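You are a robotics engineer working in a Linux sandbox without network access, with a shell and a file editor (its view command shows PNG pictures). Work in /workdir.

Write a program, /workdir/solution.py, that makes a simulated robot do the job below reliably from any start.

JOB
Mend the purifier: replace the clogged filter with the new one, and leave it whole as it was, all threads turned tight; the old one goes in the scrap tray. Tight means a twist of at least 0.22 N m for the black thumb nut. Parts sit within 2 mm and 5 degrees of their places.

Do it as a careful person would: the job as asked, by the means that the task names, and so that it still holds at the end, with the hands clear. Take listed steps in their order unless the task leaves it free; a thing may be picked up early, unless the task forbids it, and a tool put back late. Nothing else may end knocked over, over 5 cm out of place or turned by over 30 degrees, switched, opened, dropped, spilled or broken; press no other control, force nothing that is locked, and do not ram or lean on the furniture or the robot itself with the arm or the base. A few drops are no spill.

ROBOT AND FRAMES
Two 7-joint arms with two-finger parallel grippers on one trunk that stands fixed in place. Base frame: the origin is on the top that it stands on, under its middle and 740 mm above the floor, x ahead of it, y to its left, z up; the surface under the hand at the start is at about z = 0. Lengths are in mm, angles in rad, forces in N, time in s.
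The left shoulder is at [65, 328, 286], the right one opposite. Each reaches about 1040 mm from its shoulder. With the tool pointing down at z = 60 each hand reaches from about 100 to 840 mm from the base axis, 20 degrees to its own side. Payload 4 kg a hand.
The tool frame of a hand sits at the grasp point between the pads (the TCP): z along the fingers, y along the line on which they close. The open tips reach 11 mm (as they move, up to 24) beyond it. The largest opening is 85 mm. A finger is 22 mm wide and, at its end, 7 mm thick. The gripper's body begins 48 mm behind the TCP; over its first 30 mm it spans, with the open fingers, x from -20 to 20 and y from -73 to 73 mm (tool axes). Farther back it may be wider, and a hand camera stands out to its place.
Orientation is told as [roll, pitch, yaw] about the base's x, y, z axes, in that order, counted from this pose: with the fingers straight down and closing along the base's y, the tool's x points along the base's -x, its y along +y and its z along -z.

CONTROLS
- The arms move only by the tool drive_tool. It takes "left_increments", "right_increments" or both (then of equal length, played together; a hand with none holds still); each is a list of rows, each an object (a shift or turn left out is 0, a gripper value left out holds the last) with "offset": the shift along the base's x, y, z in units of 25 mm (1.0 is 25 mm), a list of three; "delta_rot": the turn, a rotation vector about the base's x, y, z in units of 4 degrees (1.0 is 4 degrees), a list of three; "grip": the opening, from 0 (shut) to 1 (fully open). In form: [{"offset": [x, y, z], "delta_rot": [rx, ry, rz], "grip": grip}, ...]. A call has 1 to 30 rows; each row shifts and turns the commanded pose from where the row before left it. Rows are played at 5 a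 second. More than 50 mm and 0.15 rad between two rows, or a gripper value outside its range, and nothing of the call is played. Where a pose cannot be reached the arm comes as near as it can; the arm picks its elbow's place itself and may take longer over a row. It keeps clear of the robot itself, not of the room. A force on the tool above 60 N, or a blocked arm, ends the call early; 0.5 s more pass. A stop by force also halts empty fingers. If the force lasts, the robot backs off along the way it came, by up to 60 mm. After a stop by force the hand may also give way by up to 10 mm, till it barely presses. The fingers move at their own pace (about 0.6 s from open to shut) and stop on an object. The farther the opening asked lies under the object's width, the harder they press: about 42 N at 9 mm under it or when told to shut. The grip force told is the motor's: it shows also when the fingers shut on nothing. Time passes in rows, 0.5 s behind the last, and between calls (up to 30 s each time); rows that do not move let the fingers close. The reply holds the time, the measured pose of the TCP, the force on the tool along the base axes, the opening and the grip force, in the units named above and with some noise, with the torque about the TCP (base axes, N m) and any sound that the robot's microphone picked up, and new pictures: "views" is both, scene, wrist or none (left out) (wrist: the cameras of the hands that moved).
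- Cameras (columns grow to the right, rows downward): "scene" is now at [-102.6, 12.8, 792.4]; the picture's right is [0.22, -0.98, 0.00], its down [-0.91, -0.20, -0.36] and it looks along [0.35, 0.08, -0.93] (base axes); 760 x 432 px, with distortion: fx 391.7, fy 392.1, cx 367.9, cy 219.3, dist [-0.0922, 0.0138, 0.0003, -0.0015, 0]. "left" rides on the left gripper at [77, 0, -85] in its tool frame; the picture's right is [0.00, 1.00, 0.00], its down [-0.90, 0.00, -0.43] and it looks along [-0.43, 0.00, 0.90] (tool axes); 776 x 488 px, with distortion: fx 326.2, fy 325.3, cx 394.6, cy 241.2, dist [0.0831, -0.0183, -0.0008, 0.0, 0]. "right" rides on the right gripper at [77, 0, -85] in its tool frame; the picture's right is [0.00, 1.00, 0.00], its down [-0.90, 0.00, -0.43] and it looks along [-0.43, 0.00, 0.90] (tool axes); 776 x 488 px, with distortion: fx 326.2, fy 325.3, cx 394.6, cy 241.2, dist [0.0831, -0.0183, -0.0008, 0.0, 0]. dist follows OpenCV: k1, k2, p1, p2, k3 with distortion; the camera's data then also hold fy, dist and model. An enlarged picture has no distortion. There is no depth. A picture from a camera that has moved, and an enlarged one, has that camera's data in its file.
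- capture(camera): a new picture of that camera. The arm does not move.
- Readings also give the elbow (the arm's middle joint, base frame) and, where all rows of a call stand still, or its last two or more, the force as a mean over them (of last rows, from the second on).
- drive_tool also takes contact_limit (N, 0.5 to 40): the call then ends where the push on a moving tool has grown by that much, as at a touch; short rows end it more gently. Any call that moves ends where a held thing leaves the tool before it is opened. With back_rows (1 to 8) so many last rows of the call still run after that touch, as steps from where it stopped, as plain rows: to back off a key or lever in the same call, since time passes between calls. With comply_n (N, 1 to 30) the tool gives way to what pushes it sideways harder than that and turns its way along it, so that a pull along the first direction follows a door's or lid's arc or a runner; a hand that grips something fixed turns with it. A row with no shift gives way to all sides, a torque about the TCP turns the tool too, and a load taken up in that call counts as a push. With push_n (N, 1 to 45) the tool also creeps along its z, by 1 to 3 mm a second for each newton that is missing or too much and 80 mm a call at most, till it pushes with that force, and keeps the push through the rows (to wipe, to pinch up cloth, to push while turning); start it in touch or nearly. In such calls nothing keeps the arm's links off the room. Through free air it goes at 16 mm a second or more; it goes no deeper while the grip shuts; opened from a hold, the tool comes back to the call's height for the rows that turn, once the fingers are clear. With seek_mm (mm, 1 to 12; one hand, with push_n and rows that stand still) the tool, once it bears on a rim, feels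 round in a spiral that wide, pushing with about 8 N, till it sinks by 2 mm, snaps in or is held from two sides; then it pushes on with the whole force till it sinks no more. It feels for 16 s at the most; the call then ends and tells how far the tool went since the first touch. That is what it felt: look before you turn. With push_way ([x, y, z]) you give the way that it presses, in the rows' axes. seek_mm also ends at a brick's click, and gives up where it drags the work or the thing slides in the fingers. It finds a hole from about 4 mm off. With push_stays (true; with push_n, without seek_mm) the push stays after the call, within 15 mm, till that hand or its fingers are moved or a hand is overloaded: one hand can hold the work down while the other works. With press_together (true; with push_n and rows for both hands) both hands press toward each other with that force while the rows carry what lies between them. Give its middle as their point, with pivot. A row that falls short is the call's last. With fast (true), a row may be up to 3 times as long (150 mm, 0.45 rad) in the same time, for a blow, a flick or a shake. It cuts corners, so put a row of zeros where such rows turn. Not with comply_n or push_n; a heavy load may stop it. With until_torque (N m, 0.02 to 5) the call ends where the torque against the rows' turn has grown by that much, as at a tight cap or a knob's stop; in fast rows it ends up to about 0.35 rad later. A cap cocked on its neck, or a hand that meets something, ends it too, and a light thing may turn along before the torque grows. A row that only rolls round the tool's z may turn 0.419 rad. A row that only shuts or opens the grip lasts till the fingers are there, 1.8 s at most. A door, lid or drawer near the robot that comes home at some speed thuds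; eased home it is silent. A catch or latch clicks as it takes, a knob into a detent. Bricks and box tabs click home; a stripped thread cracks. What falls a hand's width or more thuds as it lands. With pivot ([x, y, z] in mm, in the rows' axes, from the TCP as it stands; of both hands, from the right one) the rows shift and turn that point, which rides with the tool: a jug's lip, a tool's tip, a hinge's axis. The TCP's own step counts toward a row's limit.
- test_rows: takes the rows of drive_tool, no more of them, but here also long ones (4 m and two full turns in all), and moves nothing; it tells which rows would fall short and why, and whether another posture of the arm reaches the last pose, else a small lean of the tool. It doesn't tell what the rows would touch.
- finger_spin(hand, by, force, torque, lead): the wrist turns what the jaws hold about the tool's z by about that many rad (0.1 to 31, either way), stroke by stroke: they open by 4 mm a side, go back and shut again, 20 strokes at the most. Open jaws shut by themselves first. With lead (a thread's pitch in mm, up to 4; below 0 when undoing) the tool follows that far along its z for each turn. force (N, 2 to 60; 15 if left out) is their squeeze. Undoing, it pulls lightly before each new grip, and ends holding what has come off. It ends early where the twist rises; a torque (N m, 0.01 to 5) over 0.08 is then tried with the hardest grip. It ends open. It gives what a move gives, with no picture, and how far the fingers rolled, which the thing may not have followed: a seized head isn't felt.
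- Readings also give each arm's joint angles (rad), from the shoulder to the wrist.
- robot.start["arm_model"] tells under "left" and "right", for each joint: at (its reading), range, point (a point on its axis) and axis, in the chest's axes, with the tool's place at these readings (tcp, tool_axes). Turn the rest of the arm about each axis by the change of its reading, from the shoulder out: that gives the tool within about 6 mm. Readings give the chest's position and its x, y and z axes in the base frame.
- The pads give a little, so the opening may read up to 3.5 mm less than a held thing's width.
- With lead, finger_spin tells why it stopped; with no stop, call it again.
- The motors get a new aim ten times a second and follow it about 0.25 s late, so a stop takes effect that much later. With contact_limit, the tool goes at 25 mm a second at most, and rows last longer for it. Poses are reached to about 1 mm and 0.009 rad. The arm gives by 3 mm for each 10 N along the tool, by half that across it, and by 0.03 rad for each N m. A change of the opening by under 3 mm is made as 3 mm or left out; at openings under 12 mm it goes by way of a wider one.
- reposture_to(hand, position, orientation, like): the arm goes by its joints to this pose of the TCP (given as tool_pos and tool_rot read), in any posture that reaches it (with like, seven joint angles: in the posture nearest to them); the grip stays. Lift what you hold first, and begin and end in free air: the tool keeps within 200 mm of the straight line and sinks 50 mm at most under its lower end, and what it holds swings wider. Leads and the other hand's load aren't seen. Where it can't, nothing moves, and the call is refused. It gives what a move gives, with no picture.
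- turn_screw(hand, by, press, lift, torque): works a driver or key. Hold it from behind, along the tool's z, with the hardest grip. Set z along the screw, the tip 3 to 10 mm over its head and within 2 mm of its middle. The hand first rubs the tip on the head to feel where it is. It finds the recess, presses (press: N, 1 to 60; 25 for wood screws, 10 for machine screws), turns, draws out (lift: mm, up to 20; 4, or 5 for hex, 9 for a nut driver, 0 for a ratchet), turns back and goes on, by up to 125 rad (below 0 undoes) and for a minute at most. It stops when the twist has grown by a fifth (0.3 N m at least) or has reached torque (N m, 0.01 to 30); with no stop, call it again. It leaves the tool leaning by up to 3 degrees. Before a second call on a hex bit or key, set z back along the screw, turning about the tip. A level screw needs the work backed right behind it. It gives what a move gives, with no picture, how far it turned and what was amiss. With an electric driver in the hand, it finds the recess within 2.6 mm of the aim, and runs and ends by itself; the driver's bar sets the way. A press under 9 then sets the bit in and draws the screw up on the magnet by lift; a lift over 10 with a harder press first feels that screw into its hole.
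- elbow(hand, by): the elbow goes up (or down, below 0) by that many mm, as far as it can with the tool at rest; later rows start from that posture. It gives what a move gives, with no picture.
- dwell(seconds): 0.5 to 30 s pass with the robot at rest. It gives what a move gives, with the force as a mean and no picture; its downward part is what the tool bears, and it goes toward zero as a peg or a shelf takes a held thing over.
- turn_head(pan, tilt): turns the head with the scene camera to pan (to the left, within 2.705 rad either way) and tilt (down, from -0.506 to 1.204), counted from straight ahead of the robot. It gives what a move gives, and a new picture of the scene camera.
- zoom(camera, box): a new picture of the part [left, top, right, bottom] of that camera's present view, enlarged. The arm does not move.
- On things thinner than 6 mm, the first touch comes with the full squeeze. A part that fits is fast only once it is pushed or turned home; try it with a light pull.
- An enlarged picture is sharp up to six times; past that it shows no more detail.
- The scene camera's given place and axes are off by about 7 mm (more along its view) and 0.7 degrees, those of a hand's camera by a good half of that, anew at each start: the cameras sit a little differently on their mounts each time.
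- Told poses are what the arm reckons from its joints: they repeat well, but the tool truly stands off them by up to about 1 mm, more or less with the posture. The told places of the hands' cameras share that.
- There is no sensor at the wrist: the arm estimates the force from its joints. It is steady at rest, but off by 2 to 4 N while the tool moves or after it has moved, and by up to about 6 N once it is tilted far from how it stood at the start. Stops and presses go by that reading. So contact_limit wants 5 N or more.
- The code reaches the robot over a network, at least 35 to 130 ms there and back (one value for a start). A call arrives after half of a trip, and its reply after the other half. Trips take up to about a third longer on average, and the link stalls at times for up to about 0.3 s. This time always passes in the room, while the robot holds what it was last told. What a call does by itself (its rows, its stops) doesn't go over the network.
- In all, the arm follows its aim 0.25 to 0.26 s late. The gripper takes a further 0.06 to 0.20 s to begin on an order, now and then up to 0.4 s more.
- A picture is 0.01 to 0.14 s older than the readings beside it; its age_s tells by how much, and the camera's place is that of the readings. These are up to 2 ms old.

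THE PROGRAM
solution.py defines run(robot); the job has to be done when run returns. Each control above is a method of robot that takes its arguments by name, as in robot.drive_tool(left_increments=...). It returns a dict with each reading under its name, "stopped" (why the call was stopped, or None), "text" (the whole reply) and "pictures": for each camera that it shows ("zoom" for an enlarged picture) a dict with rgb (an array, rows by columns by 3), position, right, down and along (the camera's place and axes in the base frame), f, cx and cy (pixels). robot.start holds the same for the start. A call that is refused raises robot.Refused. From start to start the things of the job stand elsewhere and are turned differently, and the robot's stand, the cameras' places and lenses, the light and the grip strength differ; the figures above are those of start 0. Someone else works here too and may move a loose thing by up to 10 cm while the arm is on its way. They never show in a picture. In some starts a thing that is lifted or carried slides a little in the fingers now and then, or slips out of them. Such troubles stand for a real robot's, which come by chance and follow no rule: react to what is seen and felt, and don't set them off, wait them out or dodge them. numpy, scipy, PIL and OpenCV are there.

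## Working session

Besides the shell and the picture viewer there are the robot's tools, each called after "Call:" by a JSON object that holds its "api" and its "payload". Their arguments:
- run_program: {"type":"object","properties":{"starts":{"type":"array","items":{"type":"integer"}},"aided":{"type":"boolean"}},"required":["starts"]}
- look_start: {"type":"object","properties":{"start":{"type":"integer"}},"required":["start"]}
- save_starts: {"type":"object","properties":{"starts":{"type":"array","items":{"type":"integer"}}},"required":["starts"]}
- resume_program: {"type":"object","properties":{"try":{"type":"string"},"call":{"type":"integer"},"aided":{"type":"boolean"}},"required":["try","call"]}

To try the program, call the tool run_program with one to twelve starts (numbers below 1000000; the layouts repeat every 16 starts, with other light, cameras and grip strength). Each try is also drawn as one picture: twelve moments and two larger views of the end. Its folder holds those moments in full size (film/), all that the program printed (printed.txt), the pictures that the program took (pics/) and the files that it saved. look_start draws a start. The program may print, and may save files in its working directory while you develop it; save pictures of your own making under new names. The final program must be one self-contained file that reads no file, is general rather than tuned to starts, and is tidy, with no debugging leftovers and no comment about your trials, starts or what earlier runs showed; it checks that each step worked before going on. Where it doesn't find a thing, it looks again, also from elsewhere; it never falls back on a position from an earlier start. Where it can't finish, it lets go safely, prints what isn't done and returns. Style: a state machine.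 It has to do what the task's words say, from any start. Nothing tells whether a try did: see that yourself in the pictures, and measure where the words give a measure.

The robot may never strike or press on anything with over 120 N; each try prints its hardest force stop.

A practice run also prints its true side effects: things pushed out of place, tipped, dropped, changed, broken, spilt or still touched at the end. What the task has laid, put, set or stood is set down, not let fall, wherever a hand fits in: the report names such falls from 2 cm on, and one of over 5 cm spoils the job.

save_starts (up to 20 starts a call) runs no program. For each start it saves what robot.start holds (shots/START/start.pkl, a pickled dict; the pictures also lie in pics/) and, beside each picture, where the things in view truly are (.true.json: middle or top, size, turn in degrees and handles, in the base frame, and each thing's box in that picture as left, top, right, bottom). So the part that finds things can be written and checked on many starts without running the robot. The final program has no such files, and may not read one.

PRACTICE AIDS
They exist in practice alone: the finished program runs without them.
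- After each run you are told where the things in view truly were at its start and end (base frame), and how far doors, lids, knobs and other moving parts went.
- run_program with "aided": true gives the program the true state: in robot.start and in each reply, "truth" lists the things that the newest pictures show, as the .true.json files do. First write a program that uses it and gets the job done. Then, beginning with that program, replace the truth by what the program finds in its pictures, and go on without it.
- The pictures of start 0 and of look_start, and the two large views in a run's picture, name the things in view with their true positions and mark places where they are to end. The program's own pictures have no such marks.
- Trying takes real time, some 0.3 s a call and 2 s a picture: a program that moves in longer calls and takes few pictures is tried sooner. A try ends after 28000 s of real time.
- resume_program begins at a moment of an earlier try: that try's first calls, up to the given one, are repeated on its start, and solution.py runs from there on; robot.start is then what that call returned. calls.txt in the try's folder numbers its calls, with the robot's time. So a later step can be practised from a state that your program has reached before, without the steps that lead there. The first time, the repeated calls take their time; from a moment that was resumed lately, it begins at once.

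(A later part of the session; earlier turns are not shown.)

```bash
cd /workdir && sed -n 420,900p solution.py
```

```text
    """For each point of the outline, the picture's edge within `reach` pixels across it.

    Gives the edges' pixels, the directions across them, which were found and which were in sight.
    """
    _, pixels, across, seen = traced(view, thing, place)
    along = across[:, ::-1] * [1, -1]
    steps = np.arange(-reach - 2, reach + 2.1, 0.5)
    lines = pixels[:, None] + across[:, None] * steps[:, None]
    samples = [view.sample(lines + along[:, None] * side) for side in (-1.5, 0.0, 1.5)]
    colours, visible = np.mean([s[0] for s in samples], 0), samples[1][1]
    if thing.tint:
        slope, faintest = -ndimage.gaussian_filter1d(colours @ thing.tint, 1.6, axis=1, order=1), 0.015
    else:
        change = ndimage.gaussian_filter1d(np.sqrt(colours), 1.6, axis=1, order=1)
        slope, faintest = np.sqrt((change ** 2).mean(-1)), 0.003
    before, here, after = slope[:, 3:-5], slope[:, 4:-4], slope[:, 5:-3]
    merit = np.where((here > before) & (here >= after), here, 0.0) * np.exp(-(steps[4:-4] / reach) ** 2)
    rows, best = np.arange(len(pixels)), merit.argmax(1)
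    before, here, after = before[rows, best], here[rows, best], after[rows, best]
    between = np.clip(0.5 * (before - after) / np.minimum(before - 2 * here + after, -1e-9), -1, 1)
    edges = pixels + across * (steps[best + 4] + 0.5 * between)[:, None]
    seen &= visible[:, len(steps) // 2 - 4:len(steps) // 2 + 5].all(1)
    found = seen & (merit[rows, best] > 0) & (here > faintest)
    found &= view.agreement(edges[None], across, 1.0)[0][0] > 0.3
    return edges, across, found, seen


def edge_misses(view, thing, place, matched):
    """How many pixels each point of the outline lies off its matched edge."""
    edges, across, found, _ = matched
    return np.sum((view.project(thing.outline(place, view.origin)[0]) - edges) * across, 1) * found


def softened(misses, softness):
    """Misses in which those far over `softness` count for little."""
    misses = np.concatenate(misses) / softness
    return np.sign(misses) * np.sqrt(np.log1p(misses ** 2)) * softness


def support(view, thing, place, reach, slack):
    """The share of the outline that lies on edges of the picture, in the direction in which that is least."""
    _, across, found, seen = matched = match_edges(view, thing, place, reach)
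    close = found & (np.abs(edge_misses(view, thing, place, matched)) < slack)
    burnt_out = view.sample(traced(view, thing, place)[1][None], view.burnt_out)[0][0]
    expected = np.maximum(close, seen * (1 - 0.7 * burnt_out))
    weights = (across @ circle(16)[:8, :2].T) ** 2
    return np.min(close @ weights / np.maximum(expected @ weights, 8.0))


def fit(views, thing, start, doubt):
    """The place near `start` at which the thing's outline lies best on the pictures' edges.

    `doubt` tells how far x, y, z, yaw and tilt may be off.
    """
    def place(state):
        return Place(state[:3], *state[3:])

    def residuals(state):
        misses = [edge_misses(view, thing, place(state), found) for view, found in zip(views, matched)]
        return np.append(softened(misses, max(0.5, reach / 4)) / (2 * slack), (state - origin) / doubt)

    state = origin = np.append(start.position, [start.yaw, start.tilt])
    slack = max(1.0, (thing.roughness + POSE_DOUBT * (len(views) > 1)) * views[0].scale(start.position))
    for reach in np.array([12.0, 6.0, 4.0, 2.5][0 if thing.tint else 1:]) + 2 * (slack - 1):
        matched = [match_edges(view, thing, place(state), reach) for view in views]
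        state = least_squares(residuals, state, x_scale=doubt, max_nfev=10).x
    return Place(state[:3], *state[3:], min(support(view, thing, place(state), reach, slack) for view in views))


def find(view, thing, centre, reach, attitudes=None, floor=None):
    """The places near the centre at which the picture shows a thing, the likeliest first."""
    if thing.tint:
        guesses = guess_slab(view, thing, centre, reach)
    else:
        guesses = guess_part(view, thing, centre, reach, attitudes, floor)
    places = []
    for guess in guesses:
        yaw_doubt = 0.3 if thing.tint or guess.tipped else 1e-3
        place = fit([view], thing, guess, [8.0, 8.0, view.height_doubt, yaw_doubt, 1e-3])
        sight = place.position - view.origin
        place.position = view.origin + sight * (guess.position - view.origin)[2] / sight[2]
        place.tilt = guess.tilt
        if place.support >= LEAST_SUPPORT and (thing.tint or right_way_round(view, thing, place)):
            places.append(place)
    return sorted(places, key=lambda place: length(place.position - centre) / 2000 - place.support)


def triangulate(views, part, centre, attitudes, floor):
    """The places near the centre that all views bear out, with the part's height and tilt left free."""
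    doubt = [8.0, 8.0, 8.0, 0.5, 0.2]
    for view in views:
        for guess in guess_part(view, part, centre, 40.0, attitudes, floor):
            place = fit([view], part, guess, doubt)
            if place.support > LEAST_SUPPORT / 2:
                place = fit(views, part, place, doubt)
            if place.support >= LEAST_SUPPORT and all(right_way_round(each, part, place) for each in views):
                yield place


def changes(before, after, points, size):
    """How much two views differ round each point of a grid, over a patch of about so many cells."""
    logs = [np.log(view.sample(view.project(points), cv2.GaussianBlur(view.rgb, (0, 0), 0.8))[0] + 0.1)
            for view in (before, after)]
    difference = logs[1] - logs[0]
    difference -= cv2.GaussianBlur(difference.clip(-0.05, 0.05), (0, 0), 3 * size)
    return cv2.GaussianBlur(np.abs(difference).max(-1), (0, 0), size / 2)


def calibrate(views, places):
    """A hand camera's mount error and the housing's place, from views of it from several sides.

    Also gives the worst view's typical miss in pixels.
    """
    matched = [match_edges(view, HOUSING, place, 2.5) for view, place in zip(views, places)]
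    state = np.concatenate([np.zeros(6), places[0].position[:2], [places[0].yaw]])
    scale = np.array([6.0, 6.0, 6.0, 0.012, 0.012, 0.012, 5.0, 5.0, 0.05])

    def housing(state):
        return Place(np.append(state[6:8], 0.0), state[8])

    def misses(state):
        for view in views:
            view.remount(state[:6])
        return [edge_misses(view, HOUSING, housing(state), found) for view, found in zip(views, matched)]

    for softness in (5.0, 1.0, 0.4):
        state = least_squares(lambda s: np.append(softened(misses(s), softness), s[:6] / scale[:6]), state,
                              x_scale=scale, max_nfev=30).x
    return state[:6], housing(state), max(np.percentile(np.abs(miss), 70) for miss in misses(state))


# ---------------------------------------------------------------- the room

def tool_axes(poses):
    """Tool axes of poses, each given as [x, y, z, yaw, lean about the closing axis]."""
    poses = np.asarray(poses)
    matrices = Rotation.from_euler("yz", poses.reshape(-1, 5)[:, [4, 3]]).as_matrix()
    return (matrices @ TOOL_DOWN).reshape(*poses.shape[:-1], 3, 3)


def finger_reach(gap):
    """How far the fingertips stand beyond the grasp point."""
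    return 25.0 - gap ** 2 / 640


def hand_balls(gap):
    """Balls that cover the hand, its camera and the wrist: x, y, z in the tool's axes, and radius."""
    half, tip = gap / 2, finger_reach(gap)
    finger = np.array([[6, half + 3, tip - 5, 5], [-6, half + 3, tip - 5, 5], [0, half + 7, tip - 22, 11],
                       [0, half + 11, -25, 15], [0, 0.4 * half + 38, -60, 20]])
    body = [[78, 0, -95, 30], [0, 0, -90, 44], [0, 0, -140, 46], [0, 0, -195, 48], [0, 0, -250, 48],
            [0, 0, -310, 52]]
    return np.vstack([finger, finger * [1, -1, 1, 1], body])


class Room:
    """Where the table is bare, and what the hand has to keep clear of."""

    STEP, LAYER = 4.0, 14.0
    REACH = 520.0
    CENTRE = np.array([150.0, 0.0, 0.0])
    OWN_SPACE = (350.0, 400.0)      # half length and width of what the robot's arms need round the centre
    CLUTTER_FOOT, CLUTTER_SLOPE, CLUTTER_TOP, CLUTTER_MARGIN = 40.0, 3.2, 280.0, 5.0

    def __init__(self, view, places, shoulders):
        """Map the table from a view of the scene; `places` tells where the job's things are."""
        self.view, self.places = view, places
        self.posts = [(np.zeros(3), 46.0, 230.0), (230 * UP, 40.0, 900.0)]    # foot, radius, top
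        self.posts += [(shoulder * FLAT, 48.0, 330.0) for shoulder in shoulders]
        self.grid = level_grid(self.CENTRE, self.REACH, self.STEP)
        for thing, place in places.items():
            rim = (thing.outline(place, view.origin)[0] - place.position) * FLAT * 1.2 + place.position * FLAT
            view.hide(np.vstack([rim, rim + (thing.top(place) + 8) * UP]))
        view.hide(places[HOUSING].position + 110 * UP + 30 * circle(12))
        pixels = view.project(self.grid)
        known = cv2.remap(view.hidden, pixels.astype(np.float32), None, cv2.INTER_NEAREST) > 0
        for foot, radius, _ in self.posts:
            if foot[2] == 0:
                view.hide(np.vstack([foot + (radius + 12) * circle(12) + z * UP for z in (0, 330)]))
        visible = view.sample(pixels)[1]
        samples = [view.sample(view.project(self.grid + offset))[0] for offset in 1.4 * circle(4)]
        colours = cv2.GaussianBlur(np.mean(samples, 0), (0, 0), 0.7)
        light = colours.mean(-1)
        change = np.hypot(*np.gradient(np.log(light + 0.05), self.STEP))
        plain = visible & (change < 0.011) & (np.ptp(colours, axis=-1) < 0.18 * light)
        labels, _ = ndimage.label(ndimage.binary_opening(plain, iterations=2))
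        beside = labels[ndimage.binary_dilation(known, iterations=4) & (labels > 0)]
        counts = np.bincount(beside, minlength=1)
        table = np.isin(labels, np.flatnonzero(counts > 0.15 * counts.max())) & (labels > 0)
        level = np.median(light[table]) if table.any() else 1.0
        bare = self.opened(self.closed(table | known, 10), 10)
        tall = self.opened(self.closed(visible & ~bare & (light > 0.6 * level), 30), 30) & ~bare
        self.bare_depth = self.depth(bare) - self.depth(~bare)
        self.table_depth = self.depth(self.closed(bare, 40))
        self.clutter_distance = self.distance_from_clutter(tall, view.origin)

    def shift(self, offset):
        self.grid = self.grid + offset
        self.view.origin = self.view.origin + offset

    def distance_from_clutter(self, tall, eye):
        """Distances, layer by layer, from what fills the cells that tall things hide from the eye.

        Such things are taken to rise steeply from the edge that faces the eye.
        """
        away = (self.grid - eye) * FLAT
        away /= length(away)[..., None] + 1e-9
        heights = np.arange(0, 2 * self.CLUTTER_TOP, self.LAYER)
        insets = np.maximum(heights - self.CLUTTER_FOOT, 0) / self.CLUTTER_SLOPE
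        filled = np.dstack([tall & (self.at(1.0 * tall, self.grid - inset * away) > 0.5) for inset in insets])
        filled[..., heights > self.CLUTTER_TOP] = False
        filled[0, 0, 0] = True
        return ndimage.distance_transform_edt(~filled, (self.STEP, self.STEP, self.LAYER))

    def depth(self, mask):
        """How far each cell lies inside the mask."""
        return ndimage.distance_transform_edt(mask) * self.STEP

    def opened(self, mask, radius):
        return self.depth(self.depth(mask) <= radius) <= radius

    def closed(self, mask, radius):
        return ~self.opened(~mask, radius)

    def at(self, field, points):
        cells = (points - self.grid[0, 0]) / [self.STEP, self.STEP, self.LAYER]
        return ndimage.map_coordinates(field, np.moveaxis(cells, -1, 0)[:field.ndim], order=1, mode="nearest")

    def wall_distance(self, points):
        """Beyond the robot's own space, a wall may stand wherever the table ends."""
        return np.maximum(-box_distance(points - self.CENTRE, 0.0, self.OWN_SPACE, 0.0),
                          self.at(self.table_depth, points) - 15)

    def clearance(self, poses, gap, worked_on=()):
        """The least distance between the hand at each pose and anything but the parts worked on."""
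        hand = hand_balls(gap)
        balls = poses[..., None, :3] + np.einsum("...ij,bj->...bi", tool_axes(poses), hand[:, :3])
        height = balls[..., 2]
        gaps = [self.at(self.clutter_distance, balls) - self.CLUTTER_MARGIN, self.wall_distance(balls)]
        for foot, radius, top in self.posts:
            aside = length((balls - foot) * FLAT) - radius
            gaps.append(np.maximum(aside, np.maximum(height - top, foot[2] - height)))
        blocks = [(thing.distance(place, balls), thing.top(place), thing is TRAY)
                  for thing, place in self.places.items() if thing not in worked_on]
        blocks.append((length((balls - self.places[HOUSING].position) * FLAT) - ROD_RADIUS, ROD_TOP, False))
        for aside, top, hollow in blocks:
            aside = np.abs(aside + 2) - 2 if hollow else aside
            gaps.append(np.hypot(np.maximum(aside, 0), np.maximum(height - top, 0)))
        gaps.append(np.where(hand[:, 3] >= 20, height, np.inf))
        return (np.min(gaps, 0) - hand[:, 3]).min(-1)

    def parking_spots(self, part, shoulder):
        """Bare spots for a part: first those that are roomy, handy for an arm and near the purifier."""
        points = self.grid[::3, ::3].reshape(-1, 3)
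        free = [self.at(self.bare_depth, points) - 10, self.at(self.clutter_distance, points) - 35]
        free += [length(points - foot) - radius - 30 for foot, radius, _ in self.posts]
        apart = {thing: thing.distance(place, points) for thing, place in self.places.items() if thing is not part}
        free = np.min(free + list(apart.values()), 0) - part.radius
        way = length(points - self.places[HOUSING].position)
        merit = np.minimum(free, 50) - 0.12 * way
        merit -= 0.5 * np.maximum(np.abs(length(points - shoulder * FLAT) - 460) - 170, 0)
        for thing, distance in apart.items():
            if isinstance(thing, Part):
                merit -= 0.5 * np.maximum(80 + part.radius - distance, 0)
        merit[(free < 12) | (way > 380)] = -np.inf
        while merit.max() > -np.inf:
            spot = points[merit.argmax()]
            yield spot
            merit[length(points - spot) < 45] = -np.inf

    def news(self, view, part):
        """Points of the table at which a view of the scene differs from the first, as if a part were there."""
        change = changes(self.view, view, self.grid + part.height / 2 * UP, part.radius / self.STEP)
        return self.grid[(change > 0.06) & (change == ndimage.maximum_filter(change, 9)) & (self.bare_depth > -40)]

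    def lookouts(self):
        """Points from above which the table round the robot can be seen."""
        points = level_grid(self.CENTRE, 400, 200.0).reshape(-1, 3)
        return points[(self.at(self.bare_depth, points) > -60) & (self.wall_distance(points) > 100)]


# ---------------------------------------------------------------- moving

class Setback(Exception):
    """A step did not work; the state machine recovers and takes it up again."""


class NoWay(Setback):
    """This arm cannot get there."""


class Slipped(Setback):
    def __init__(self, part):
        super().__init__(f"the {part.name} has slipped out of the fingers")
        self.part = part


@dataclass
class Station:
    """A point on which a spot of the hand, or of its load, is to come down."""
    point: np.ndarray
    spot: tuple = (0.0, 0.0, 0.0)   # in the tool's axes
    gap: float = 85.0               # of the fingers there
    worked_on: tuple = ()           # things that the hand is meant to come close to
    roll: float = None              # the last joint's angle there, if it matters
    yaw: float = None               # the hand's yaw there, if one is preferred
    turns: tuple = ()               # by which the hand has to be free to roll there

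    def pose(self, yaw, lean):
        """The hand's pose there, or one for each of several yaws."""
        poses = np.stack(np.broadcast_arrays(*self.point, yaw, lean), -1)
        poses[..., :3] -= tool_axes(poses) @ self.spot
        return poses


@dataclass
class Load:
    """A part in the fingers."""
    part: Part
    middle: np.ndarray      # in the tool's axes
    slant: float            # the lean of the hand at which it is upright
    tilt: float             # at which it is to be set down

    @property
    def lean(self):
        """Of the hand, for setting it down."""
        return self.slant + self.tilt

    def place(self, pose):
        """Where it is when the hand is at this pose."""
        return Place(pose[:3] + tool_axes(pose) @ self.middle, pose[3], pose[4] - self.slant)


def pad_spot(part):
    """The point midway between the ends of the pads, in the tool's axes, when they hold that part."""
    return 0.0, 0.0, finger_reach(2 * part.radius) - 11.0


def raised(pose, height):
    """The same pose at another height."""
    return np.concatenate([pose[:2], [height], pose[3:]])


def rows_through(poses):
    """One row of drive_tool for each step from pose to pose."""
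    axes = Rotation.from_matrix(tool_axes(poses))
    turns = np.degrees((axes[1:] * axes[:-1].inv()).as_rotvec()) / 4
    shifts = np.diff(np.asarray(poses)[:, :3], axis=0) / 25
    return [{"offset": shift.tolist(), "delta_rot": turn.tolist()} for shift, turn in zip(shifts, turns)]


class Arm:
    """One arm with its hand and camera. Poses are [x, y, z, yaw, lean]."""

    TRAVEL = 165.0          # the grasp point's height between places, at which a part clears the rod
    LINKS = np.array([421.0, 314.0, 310.0])     # upper arm, forearm, and from the wrist to the grasp point
    FULL_OPENING = 85.0
    PARKED = 0.0, (-0.5, 1.3, 1.55)     # how far the arm is turned inward, and its bends from the shoulder on
    UPRIGHT = 0.0, (0.0, 1.4, 1.74)
    READY = 0.76, (0.35, 1.35, 1.44)

    def __init__(self, robot, side):
        self.robot, self.side = robot, side
        self.sign = 1 if side == "right" else -1
        model = robot.start["arm_model"][side]
        self.shoulder = np.array([*model["point"][0][:2], 0.0]) + robot.start["chest position"]
        self.mount = None       # the error of its camera's told place, once that is measured
        self.load = None
        self.parked = False
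        self.shunned = []       # poses at which a step has failed, so that it is tried again from another side
        self.idle_twist = 0.0   # what the torque about the vertical reads with the fingers empty
        self.reading = robot.start
        self.aim = self.pose
        self.forget_aim()

    # what the arm tells

    def read(self, name):
        return np.array(self.reading[f"{self.side}_{name}"], float)

    @property
    def gap(self):
        return float(self.read("finger_gap"))

    @property
    def pose(self):
        _, pitch, yaw = self.read("tool_rot")
        return np.append(self.read("tool_pos"), [yaw, pitch])

    @property
    def twist(self):
        """The torque with which the hand turns something clockwise."""
        return self.read("moment")[2] - self.idle_twist

    def forget_aim(self):
        """Take the measured pose for the commanded one, after a move that ended on its own."""
        self.aim, self.aim_roll = self.aim + self.offset(), self.read("tool_rot")[0]

    def spans(self, part):
        return abs(self.gap - 2 * part.radius + 0.7) < 3.5

    def call(self, control, **arguments):
        """Use a control that moves the arm; gives why it was stopped, if it was."""
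        self.reading = getattr(self.robot, control)(**arguments)
        stopped = self.reading["stopped"]
        if self.read("grasp_force") < 2:
            self.idle_twist += 0.08 * self.twist
        if self.load and (not self.spans(self.load.part) or "left the tool" in (stopped or "")):
            part, self.load = self.load.part, None
            self.forget_aim()
            raise Slipped(part)
        return stopped

    def look(self):
        """A view from the hand's camera, with the fingers and their load left out of account."""
        view = View(self.robot.capture(camera=self.side)["pictures"][self.side], self.mount)
        axes, half, tip = tool_axes(self.pose), self.gap / 2, finger_reach(self.gap)
        for side in (-1, 1):
            corners = [[x, side * y, z] for x in (-14, 14)
                       for y, z in ((half - 2, tip), (half + 10, tip), (half - 2, -40), (half + 45, -40))]
            view.hide(self.pose[:3] + np.array(corners) @ axes.T)
        if self.load:
            self.check_load(view)
            view.hide_part(self.load.part, self.load.place(self.pose))
        return view

    def check_load(self, view):
        """See whether the load has slid or turned in the fingers, and if so take that into account."""
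        load, held = self.load, self.load.place(self.pose)
        starts = [replace(held, position=held.position - slide * UP) for slide in (0, 4, 8, 12)]
        seen = max((fit([view], load.part, start, [2.0, 2.0, 3.0, 1e-3, 0.08]) for start in starts),
                   key=lambda place: place.support)
        strayed = length(seen.position - held.position) > 2.5 or abs(seen.tilt - held.tilt) > 0.08
        if seen.support > LEAST_SUPPORT and strayed:
            load.middle = (seen.position - self.pose[:3]) @ tool_axes(self.pose) * [1, 0, 1]
            load.slant = self.pose[4] - seen.tilt

    # plain moves

    def drive(self, poses, opening=None, **options):
        """Play one row for each pose; gives why the move ended early, if it did."""
        rows = rows_through([self.aim, *poses])
        level = -math.degrees(self.aim_roll) / 4 * turning(self.aim[3], self.aim[4])[:, 0]
        rows[0]["delta_rot"] = (rows[0]["delta_rot"] + level).tolist()
        if opening is not None:
            rows[0]["grip"] = min(opening / self.FULL_OPENING, 1.0)
        for first in range(0, len(rows), 30):
            stopped = self.call("drive_tool", **{f"{self.side}_increments": rows[first:first + 30]}, **options)
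            if stopped:
                self.forget_aim()
                return stopped
        self.aim, self.aim_roll = np.array(poses[-1], float), 0.0
        return None

    def steps_to(self, waypoints, stride):
        """Poses along the waypoints, at most a stride apart, easing out at the end."""
        chain = np.array([self.aim, *waypoints])
        legs = np.diff(chain, axis=0)
        lengths = np.maximum(length(legs[:, :3]) / stride, length(legs[:, 3:]) / 0.125) + 1e-6
        marks = np.append(0.0, np.cumsum(lengths))
        whole = math.ceil(marks[-1])
        stops = np.linspace(0, marks[-1], whole + 1)[1:]
        if whole > 1:
            stops = np.insert(stops, -1, marks[-1] * (1 - 0.3 / whole))
        return np.stack([np.interp(stops, marks, column) for column in chain.T], 1)

    def move(self, *waypoints, opening=None, stride=28.0):
        """Go through free air, and make sure that the hand arrived."""
        poses = self.steps_to(waypoints, stride)
        rows = 9 if np.abs(poses[:, 4]).max() < 0.4 else 4      # a leaning hand drags the elbow along fast
        for leg in np.array_split(poses, math.ceil(len(poses) / rows)):
            stopped = self.drive(leg, opening)
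            if stopped or length(self.offset()[:3]) > 8 or length(self.offset()[3:]) > 0.08:
                self.forget_aim()
                raise Setback(f"the {self.side} hand did not arrive ({stopped or 'it fell short'})")
            self.tuck_elbow()

    def tuck_elbow(self):
        """Raise the elbow if it has swung toward the trunk or a wall, as it does when the hand rolls."""
        swing = (self.read("elbow") - self.shoulder) @ self.forearm(self.aim)[2]
        if self.aim[2] > self.TRAVEL - 10 and abs(swing) > 60:
```

```bash
cd /workdir && sed -n 900,1380p solution.py
```

```text
        if self.aim[2] > self.TRAVEL - 10 and abs(swing) > 60:
            if self.call("elbow", hand=self.side, by=400):
                self.forget_aim()

    def offset(self):
        """How far the hand stands off its aim."""
        offset = self.pose - self.aim
        offset[3] = wrapped(offset[3])
        return offset

    def settle(self, pose):
        """Go to a nearby pose and trim the hand's place to within a fraction of a millimetre."""
        self.move(pose, stride=20.0)
        for _ in range(3):
            if length(self.offset()[:2]) < 0.5 and abs(self.offset()[2]) < 0.8:
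                break
            self.aim[:3] += 0.6 * self.offset()[:3]
            self.move(pose)

    def rise(self, height=TRAVEL):
        if self.aim[2] < height - 1:
            self.move(raised(self.aim, height), stride=25.0)

    def feel_down(self, height, limit):
        """Sink to a height, slowly at the end; gives whether something was touched on the way."""
        start = self.aim[2]
        slow = max(min(start - height, 18.0), 0.1)
        heights = np.concatenate([np.arange(start, height + slow, -5.0)[1:],
                                  np.linspace(height + slow, height, math.ceil(slow / 2.5) + 1)])
        return bool(self.drive([raised(self.aim, z) for z in heights], contact_limit=limit))

    def grip(self, opening):
        self.drive([self.aim], opening)

    def get_up(self):
        """Rise, with a step aside if the robot itself is in the way."""
        for aside in (np.zeros(3), *(12 * circle(8))):
            goal = raised(self.aim, self.TRAVEL) + [*aside, 0, 0]
            if self.aim[2] < self.TRAVEL - 5 and self.can_follow([goal]):
                self.move(goal, stride=20.0)
        if self.aim[2] < self.TRAVEL - 5:
            raise Setback(f"the {self.side} hand cannot rise")

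    def fold(self, inward, bends):
        """Go by the joints to a posture with the whole arm in one upright plane, so that the elbow stays in."""
        slopes, bearing = np.cumsum(bends), self.sign * inward
        hand = turning(bearing) @ [np.sin(slopes) @ self.LINKS, 0.0, np.cos(slopes) @ self.LINKS]
        stopped = self.call("reposture_to", hand=self.side, position=(self.shoulder + hand).tolist(),
                            orientation=[0.0, math.pi - slopes[2], wrapped(bearing + math.pi)],
                            like=[inward, bends[0], 0.0, bends[1], 0.0, bends[2], 0.0])
        self.forget_aim()
        if stopped:
            raise Setback(f"the {self.side} arm did not fold ({stopped})")

    def park(self):
        """Go up and lean the arm back, out of the way of the other one and of the scene camera."""
        if not self.parked:
            self.drive(self.steps_to([raised(self.aim, max(self.aim[2], 380.0))], 35.0))
            self.fold(*self.UPRIGHT)
            self.fold(*self.PARKED)
            self.grip(20.0)
            self.parked = True

    def unpark(self):
        if self.parked:
            self.parked = False
            self.fold(*self.UPRIGHT)
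            self.fold(*self.READY)

    # planning

    def wrist_offset(self, poses):
        return poses[..., :3] - self.LINKS[2] * tool_axes(poses)[..., 2] - self.shoulder

    def forearm(self, poses):
        """The directions along the forearm, under it and outward from it, with the elbow on top."""
        offset, (upper, fore, _) = self.wrist_offset(poses), self.LINKS
        stretch, ahead = length(offset)[..., None], offset * FLAT / length(offset * FLAT)[..., None]
        slope = (np.arcsin(offset[..., 2:] / stretch)
                 - np.arccos(np.clip((fore ** 2 + stretch ** 2 - upper ** 2) / (2 * fore * stretch), -1, 1)))
        cos, sin = np.cos(slope), np.sin(slope)
        return cos * ahead + sin * UP, sin * ahead - cos * UP, self.sign * np.cross(ahead, UP)

    def within_reach(self, room, poses):
        """Whether the arm gets to the poses without turning its wrist over or putting its elbow near a wall."""
        offset, forearm = self.wrist_offset(poses), self.forearm(poses)
        along, under, outward = np.sum(forearm * tool_axes(poses)[..., 2], -1)
        swing = 250 * np.maximum(-outward, 0)[..., None] * forearm[2]   # as the fingers point inward
        elbow = self.shoulder + offset - self.LINKS[1] * forearm[0] + swing
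        return ((length(offset) > 246) & (length(offset) < 710) & (length(offset * FLAT) > 200) & (along > -0.42)
                & (under > np.minimum(np.abs(outward) - 0.1, 0.25)) & (room.wall_distance(elbow) > 55))

    def wrist_roll(self, poses):
        """The last joint's angle, about, at poses that are reached from the present one."""
        here, there = self.wrist_offset(self.aim), self.wrist_offset(poses)
        swing = np.arctan2(there[..., 1], there[..., 0]) - math.atan2(here[1], here[0])
        return self.read("joint angles")[6] + self.sign * (poses[..., 3] - self.aim[3] - swing)

    def clearance(self, room, poses, gap, worked_on=()):
        """The hand's clearance in the room and from the other arm, which stands upright on its shoulder."""
        hand = hand_balls(gap)
        balls = poses[..., None, :3] + np.einsum("...ij,bj->...bi", tool_axes(poses), hand[:, :3])
        other = length((balls - self.shoulder * [1, -1, 1]) * FLAT) - hand[:, 3] - 52
        return np.minimum(room.clearance(poses, gap, worked_on), other.min(-1))

    def stances(self, room, station, yaw, lean):
        """Poses at a station as (cost, pose), leaving out those that cannot work. Without a yaw, any will do."""
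        if yaw is None:
            middle = self.aim[3] + (0.0 if station.yaw is None else wrapped(station.yaw - self.aim[3]))
            yaws = middle + np.arange(-36, 37) * math.radians(15)
        else:
            yaws = self.aim[3] + wrapped(yaw - self.aim[3]) + np.array([-2, 0, 2]) * math.pi
        poses = station.pose(yaws, lean)
        rise = np.maximum(self.TRAVEL - poses[0, 2], 0)
        shaft = np.array([poses + [0, 0, share * rise, 0, 0] for share in (0.0, 0.2, 0.5, 1.0)]
                         + [poses + [0, 0, 0, turn, 0] for turn in station.turns])
        free = self.clearance(room, shaft, station.gap, station.worked_on).min(0)
        stretch = length(self.wrist_offset(shaft))
        roll = self.wrist_roll(poses)
        cost = (np.maximum(30 - free, 0) / 8 + np.maximum(8 - free, 0) + np.maximum(285 - stretch.min(0), 0) / 12
                + 2 * np.maximum(np.abs(roll) - 2, 0) + 4 * abs(lean) + 3 * lean ** 2)
        if station.roll is not None:
            cost += 3 * np.abs(roll - station.roll)
        if station.yaw is not None:
            cost += 4 * (np.abs(wrapped(yaws - station.yaw)) > 0.01)
        for pose in self.shunned:
            cost += 3 * ((length((poses - pose)[:, :2]) < 30) & (np.abs(wrapped(yaws - pose[3])) < 0.6))
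        usable = (free > 0) & (self.within_reach(room, shaft) & (np.abs(self.wrist_roll(shaft)) < 2.8)).all(0)
        return list(zip(cost[usable], poses[usable]))

    def routes(self, room, start, goal, gap):
        """Lists of waypoints that lead to a pose through clear air: a few that differ, the best first."""
        def ramp(begin, end):
            return np.clip((np.linspace(0.1, 1, 10) - begin) / (end - begin), 0, 1)

        middle = (start + goal)[:3] / 2
        points = level_grid(np.array([250.0, 0.0, middle[2]]), 270, 90.0).reshape(-1, 3)
        vias = np.vstack([middle, points, points + 120 * UP])[:, None]
        tracks = start[:3] + ramp(0, 0.5)[:, None] * (vias - start[:3]) + ramp(0.5, 1)[:, None] * (goal[:3] - vias)
        timings = [(0, 1, 1), (0, 0.5, 1), (0.5, 1, 1)]     # when the hand rolls, and how long it takes to lean
        if start[4] or goal[4]:
            timings += [(0.25, 0.75, 0.3), (0.25, 0.5, 0.3), (0.5, 0.75, 0.3)]
        paths = np.zeros((len(timings), *tracks.shape[:2], 5))
        for path, (begin, end, spell) in zip(paths, timings):
            path[..., :3], path[..., 3] = tracks, start[3] + ramp(begin, end) * (goal - start)[3]
            path[..., 4] = start[4] * (1 - ramp(0, spell)) + goal[4] * ramp(1 - spell, 1)
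        paths = np.vstack(paths)
        paths = paths[self.within_reach(room, paths).all(1)]
        if len(paths) == 0:
            return
        vias = paths[:, 4]
        free = self.clearance(room, paths[:, :-1], gap)
        stretch = length(self.wrist_offset(paths))
        cost = (length((vias - start)[:, :3]) + length((goal - vias)[:, :3])) / 100
        cost += (np.maximum(45 - free, 0) ** 2).sum(1) / 400 + np.maximum(290 - stretch, 0).sum(1) / 30
        if self.load:       # better carried over the table than over the floor
            cost += np.maximum(70 - room.at(room.table_depth, paths[..., :3]), 0).sum(1) / 40
        cost[free.min(1) < 0] = np.inf
        for _ in range(3):
            best = cost.argmin()
            if cost[best] < np.inf:
                yield list(paths[best])
            cost[length((vias - vias[best])[:, :3]) < 100] = np.inf

    def can_follow(self, waypoints):
        rows = rows_through([self.aim, *waypoints])
        try:
            return "fall short" not in self.robot.test_rows(**{f"{self.side}_increments": rows})["text"]
        except self.robot.Refused:
            return False

    def way_to(self, room, station, pose, before=()):
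        """Waypoints to above a pose at a station, tested with some leeway down to that pose; or None."""
        above = raised(pose, max(pose[2], self.TRAVEL))
        leeway = [end + [*aside, 0, 0] for end in (above, pose) for aside in 8 * circle(4)]
        leeway += [pose + [0, 0, 0, turn, 0] for turn in station.turns]
        for route in self.routes(room, before[-1] if before else self.aim, above, station.gap):
            if self.can_follow([*before, *route, *leeway]):
                return route
        return None

    def approach(self, room, station, grasps=((None, 0.0, 0.0),), onward=None):
        """Go above a station, in a stance that also lets the hand go on to the onward one.

        Each grasp gives a yaw (or None), a lean, and the lean for later; gives that of the one chosen.
        """
        self.unpark()
        choices = []
        for yaw, lean, later in grasps:
            firsts = self.stances(room, station, yaw, lean)
            seconds = self.stances(room, onward, None, later) if onward else [(6 * later ** 2, None)]
            for (cost, first), (more, second) in itertools.product(firsts, seconds):
                turn = abs(first[3] - self.aim[3]) + (abs(second[3] - first[3]) if onward else 0)
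                choices.append((cost + more + 0.25 * turn, first, second, later))
        failed, ways = [], {}
        for _, first, second, later in sorted(choices, key=lambda choice: choice[0]):
            if any(pose is not None and length((pose - bad)[3:] * [1, 3]) < 0.3 and length((pose - bad)[:3]) < 20
                   for bad in failed for pose in (first, second)):
                continue
            if len(failed) > 30:
                break
            if tuple(first) not in ways:
                ways[tuple(first)] = self.way_to(room, station, first)
            way = ways[tuple(first)]
            if way is None:
                failed.append(first)
            elif onward and not self.way_to(room, onward, second, [*way, first, way[-1]]):
                failed.append(second)
            else:
                self.move(*way, opening=None if self.load else station.gap)
                return later
        raise NoWay(f"no way for the {self.side} hand to {np.round(station.point).tolist()}")


# ---------------------------------------------------------------- keeping track of things

class Missing(Setback):
    """A thing is not where it was thought to be."""

    def __init__(self, thing):
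        super().__init__(f"the {thing.name} is not in sight")
        self.thing = thing


class Bench:
    """What is known of where the job's things are."""

    def __init__(self):
        self.places = {}                        # a part that is lost or in the fingers has none
        self.stack = [OLD_FILTER, GUARD, NUT]   # what sits on the rod, from below

    def off_rod(self, points):
        return length((points - self.places[HOUSING].position) * FLAT)

    def note(self, thing, place):
        """Enter a thing's place; what sits on the rod goes along with the housing."""
        if thing is HOUSING:
            for part in self.stack:
                if part in self.places:
                    self.places[part].position += place.position - self.places[HOUSING].position
                else:
                    self.places[part] = part.resting(place.position, part.seat)
        elif thing in PARTS:
            self.forget(thing)
            tilt = wrapped(place.tilt)
            place = replace(place, yaw=place.yaw + math.pi * (tilt < 0), tilt=abs(tilt))
            if place.upright and not place.askew and self.off_rod(place.position) < 9:
                self.stack.append(thing)
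        self.places[thing] = place

    def forget(self, part):
        self.places.pop(part, None)
        if part in self.stack:
            self.stack.remove(part)

    def floor(self, part, points):
        """The height at which the part would rest over each point."""
        heights = np.zeros(points.shape[:-1])
        if part in self.places and self.places[part].askew:
            return heights + part.underside(self.places[part])
        for slab in (TRAY, HOUSING):
            if slab in self.places:
                heights = np.where(slab.distance(self.places[slab], points) < 0, slab.floor, heights)
        return np.where(part is NUT and self.off_rod(points) < 9, (NUT.seat + THREAD_TOP) / 2, heights)

    def lies_in(self, part, slab):
        return slab.distance(self.places[slab], self.places[part].position) < 0

    def taken(self, thing, point):
        """Whether another part is known to be where a thing's middle would be."""
        return any(part.distance(self.places[part], point) < 0 for part in PARTS
                   if part is not thing and part in self.places
                   and not (part in self.stack and (thing is NUT or thing.radius > part.radius)))

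    def sightings(self, view, thing, centre, reach, attitudes=None):
        """The places near the centre at which a view shows a thing, leaving out those of other parts."""
        if thing.tint:
            return find(view, thing, centre, reach)
        places = find(view, thing, centre, reach, attitudes or thing.attitudes, partial(self.floor, thing))
        return [place for place in places if not self.taken(thing, place.position)]

    def make_out(self, views, thing, centre):
        """A thing's place near the centre, however it lies, if views from several sides agree on it."""
        if thing.tint:
            places = [find(view, thing, centre, 40.0) for view in views]
            return places[0][0] if all(places) else None
        for attitudes in (thing.attitudes, thing.propped_attitudes):
            places = [place for place in triangulate(views, thing, centre, attitudes, partial(self.floor, thing))
                      if not self.taken(thing, place.position)]
            if places:
                seen = max(places, key=lambda place: place.support)
                floor = self.floor(thing, seen.position)
                rests = abs(seen.skew) * thing.radius < 4.5 and abs(thing.underside(seen) + 1 - floor) < 7
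                return thing.resting(seen.position, floor, seen.yaw, seen.tilt - seen.skew) if rests else seen
        return None

    def observe(self, view, thing):
        """Find a thing in a view near where it was thought to be; gives how far off it is."""
        before = self.places[thing]
        for reach in (16.0, 130.0):
            places = self.sightings(view, thing, before.position, reach, [(before.yaw, before.tilt)])
            if places and (reach > 16 or length(places[0].position - before.position) < reach):
                break
        if not places:
            raise Missing(thing)
        self.note(thing, places[0])
        return length((places[0].position - before.position) * FLAT)

    def nut_height(self, view):
        """How high the nut's underside is on the rod; None if the view does not show it there."""
        starts = [NUT.resting(self.places[HOUSING].position, height) for height in (90, 94, 98, 102)]
        seen = max((fit([view], NUT, start, [0.3, 0.3, 4.0, 1e-3, 1e-3]) for start in starts),
                   key=lambda place: place.support)
        return NUT.underside(seen) if seen.support > LEAST_SUPPORT else None


# ---------------------------------------------------------------- handling things

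class Worker:
    """Finds, takes and puts the parts, with one arm at a time."""

    LEANS = (0.0, 0.18, -0.18, 0.35, -0.35, 0.5, 0.65, 0.8)
    TIPPING_LEANS = (-0.72, 0.85, 1.02, 1.24)   # from which a quarter turn keeps the hand off the table

    def __init__(self, robot):
        self.robot = robot
        self.arms = [Arm(robot, side) for side in ("left", "right")]    # the main one first
        self.bench = Bench()
        self.places = self.bench.places
        self.room = None
        self.scene_offset = np.zeros(3)     # what the scene camera's told place is off by
        self.guard_yaw = None               # the hand's yaw on taking the guard off, to put it back as it was
        self.fallen = set()                 # parts that have not been set down since they slipped
        self.shifted = set()                # pairs of an arm and a part that it has moved to get at it

    # looking

    def scene(self, pan=0.0, tilt=1.204):
        view = View(self.robot.turn_head(pan=pan, tilt=tilt)["pictures"]["scene"])
        view.origin = view.origin + self.scene_offset
        return view

    def map_room(self):
        """With both arms out of the way, find the things in the scene and map the table round them."""
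        for arm in self.arms:
            arm.park()
        first = self.scene()
        others = (self.scene(pan, tilt) for pan, tilt in ((0.5, 1.15), (-0.5, 1.15), (0.0, 0.95)))
        for view in itertools.chain([first], others):
            for thing in (HOUSING, TRAY, NEW_FILTER):
                if thing not in self.places and (thing is HOUSING or HOUSING in self.places):
                    for place in self.bench.sightings(view, thing, Room.CENTRE, 380, [(0.0, 0.0)])[:1]:
                        self.bench.note(thing, place)
            if all(thing in self.places for thing in (HOUSING, TRAY, NEW_FILTER)):
                break
        if HOUSING not in self.places:
            raise Setback(f"the {HOUSING.name} is not in sight")
        self.room = Room(first, self.places, [arm.shoulder for arm in self.arms])
        self.arms.sort(key=lambda arm: arm.shoulder[1] * self.places[HOUSING].position[1])

    def measure(self):
        """Learn how the hand's camera sits, and just where the purifier is, by views from several sides."""
        arm, views, places = self.arm, [], []
        for roll, height in ((-1.7, 240.0), (-1.7, 170.0), (0.0, 200.0), (1.7, 170.0), (1.7, 240.0)):
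            middle = self.places[HOUSING].position
            arm.approach(self.room, Station(middle + height * UP, roll=roll), self.grasps(self.LEANS[:6]))
            view = arm.look()
            for found in find(view, HOUSING, middle, 130)[:1]:
                place = fit([view], HOUSING, found, [8.0, 8.0, 8.0, 0.3, 1e-3])
                if places:
                    place.yaw = places[0].yaw + wrapped(place.yaw - places[0].yaw, math.pi / 2)
                views.append(view)
                places.append(place)
                if length(found.position - middle) > 30:
                    self.bench.note(HOUSING, found)
        if len(views) < 4:
            raise Missing(HOUSING)
        mount, place, worst = calibrate(views, places)
        if worst > 1.0:
            raise Setback("the views of the purifier disagree")
        offset = place.position - self.places[HOUSING].position
        if all(each.mount is None for each in self.arms) and length(offset) < 30:
            self.scene_offset = offset
            self.room.shift(offset)
            for other in self.places.values():
                other.position = other.position + offset
        arm.mount = mount
        self.bench.note(HOUSING, place)

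    def observe(self, *things):
        """Look at things from where the hand is; gives how far they are from where they were thought to be."""
        view = self.arm.look()
        return max([self.bench.observe(view, thing) for thing in things])

    def leads(self, thing):
        """Points at which a thing may be: first those near the hand, then from ever wider looks."""
        def nearest_first(points):
            return sorted(points, key=lambda point: length(point - start))

        def sighted(view, centre, reach):
            return [place.position for place in self.bench.sightings(view, thing, centre, reach)
                    if self.room.at(self.room.clutter_distance, place.position[None]) > 0][:3]

        arm, start = self.arm, self.arm.aim[:3] * FLAT
        yield from sighted(arm.look(), start, 120.0)
        if self.bench.off_rod(start) < 80:
            yield self.places[HOUSING].position
        self.stow()
        if thing.tint:
            yield from sighted(self.scene(), Room.CENTRE, 440.0)
        else:
            yield from nearest_first(self.room.news(self.scene(), thing))
        for point in nearest_first(self.room.lookouts()):
            with contextlib.suppress(NoWay):
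                arm.approach(self.room, Station(point + 230 * UP), self.grasps(self.LEANS[:4]))
                yield from sighted(arm.look(), point, 120.0)

    def look_for(self, thing):
        """Search for a thing till close views from two sides bear it out."""
        arm, tried = self.arm, []
        for point in self.leads(thing):
            point, views = point * FLAT, []
            occupied = thing in PARTS and self.bench.taken(thing, point)
            if occupied or any(length(point - other) < 20 for other in tried):
                continue
            tried.append(point)
            with contextlib.suppress(NoWay):
                for roll in (-1.5, 1.5):
                    arm.approach(self.room, Station(point + 180 * UP, roll=roll), self.grasps(self.LEANS))
                    views.append(arm.look())
                place = self.bench.make_out(views, thing, point)
                if place:
                    return self.bench.note(thing, place)
        raise NoWay(f"the {arm.side} hand has not found the {thing.name}")

    def stow(self):
        """Park the working arm, by way of the open air over the purifier."""
        if not self.arm.parked:
            with contextlib.suppress(NoWay):
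                self.arm.approach(self.room, Station(self.places[HOUSING].position + 300 * UP, roll=0.0))
            self.arm.park()

    def change_hands(self):
        self.stow()
        self.arm = self.arms[self.arm is self.arms[0]]

    # taking

    @staticmethod
    def grasps(leans, yaws=(None,)):
        """Grasps in which the hand keeps its lean."""
        return [(yaw, lean, lean) for yaw in yaws for lean in leans]

    def tipping_grasps(self, part, place):
        """Grasps from which a quarter turn of the hand brings a part nearer to upright."""
        tops = [math.atan2(place.axis[1], place.axis[0]) + end * math.pi for end in range(1 + part.reversible)]
        return [(top + math.pi * (lean < 0) if place.lying else None, lean, lean - math.copysign(LYING, lean))
                for top in tops for lean in self.TIPPING_LEANS]

    def can_tip(self, part, place):
        station = self.station_at(part, place, leaning=True)
        return any(self.arm.stances(self.room, station, *grasp[:2]) for grasp in self.tipping_grasps(part, place))

    def station_at(self, part, place, leaning=False):
        """Where the pads take a part at a place. The corners of leaning pads reach lower."""
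        along = max(part.bite, 18.0 if leaning else 0.0) - part.height / 2
        point = place.position + along * place.axis * (1 if place.upright or place.lying else -1)
        on_rod = self.bench.off_rod(point) < 9
        worked_on = (part, HOUSING, *self.bench.stack) if on_rod else (part,)
        yaw = None if part is not GUARD else self.guard_yaw if on_rod else place.yaw
        return Station(point, pad_spot(part), part.opening, worked_on, yaw=yaw)

    def close_in(self, thing, approach):
        """Go above a thing, and again if it has moved or cannot be seen from there; gives what `approach` gave."""
        arm = self.arm
        for _ in range(4):
            chosen = approach()
            try:
                if self.observe(thing) < 12:
```

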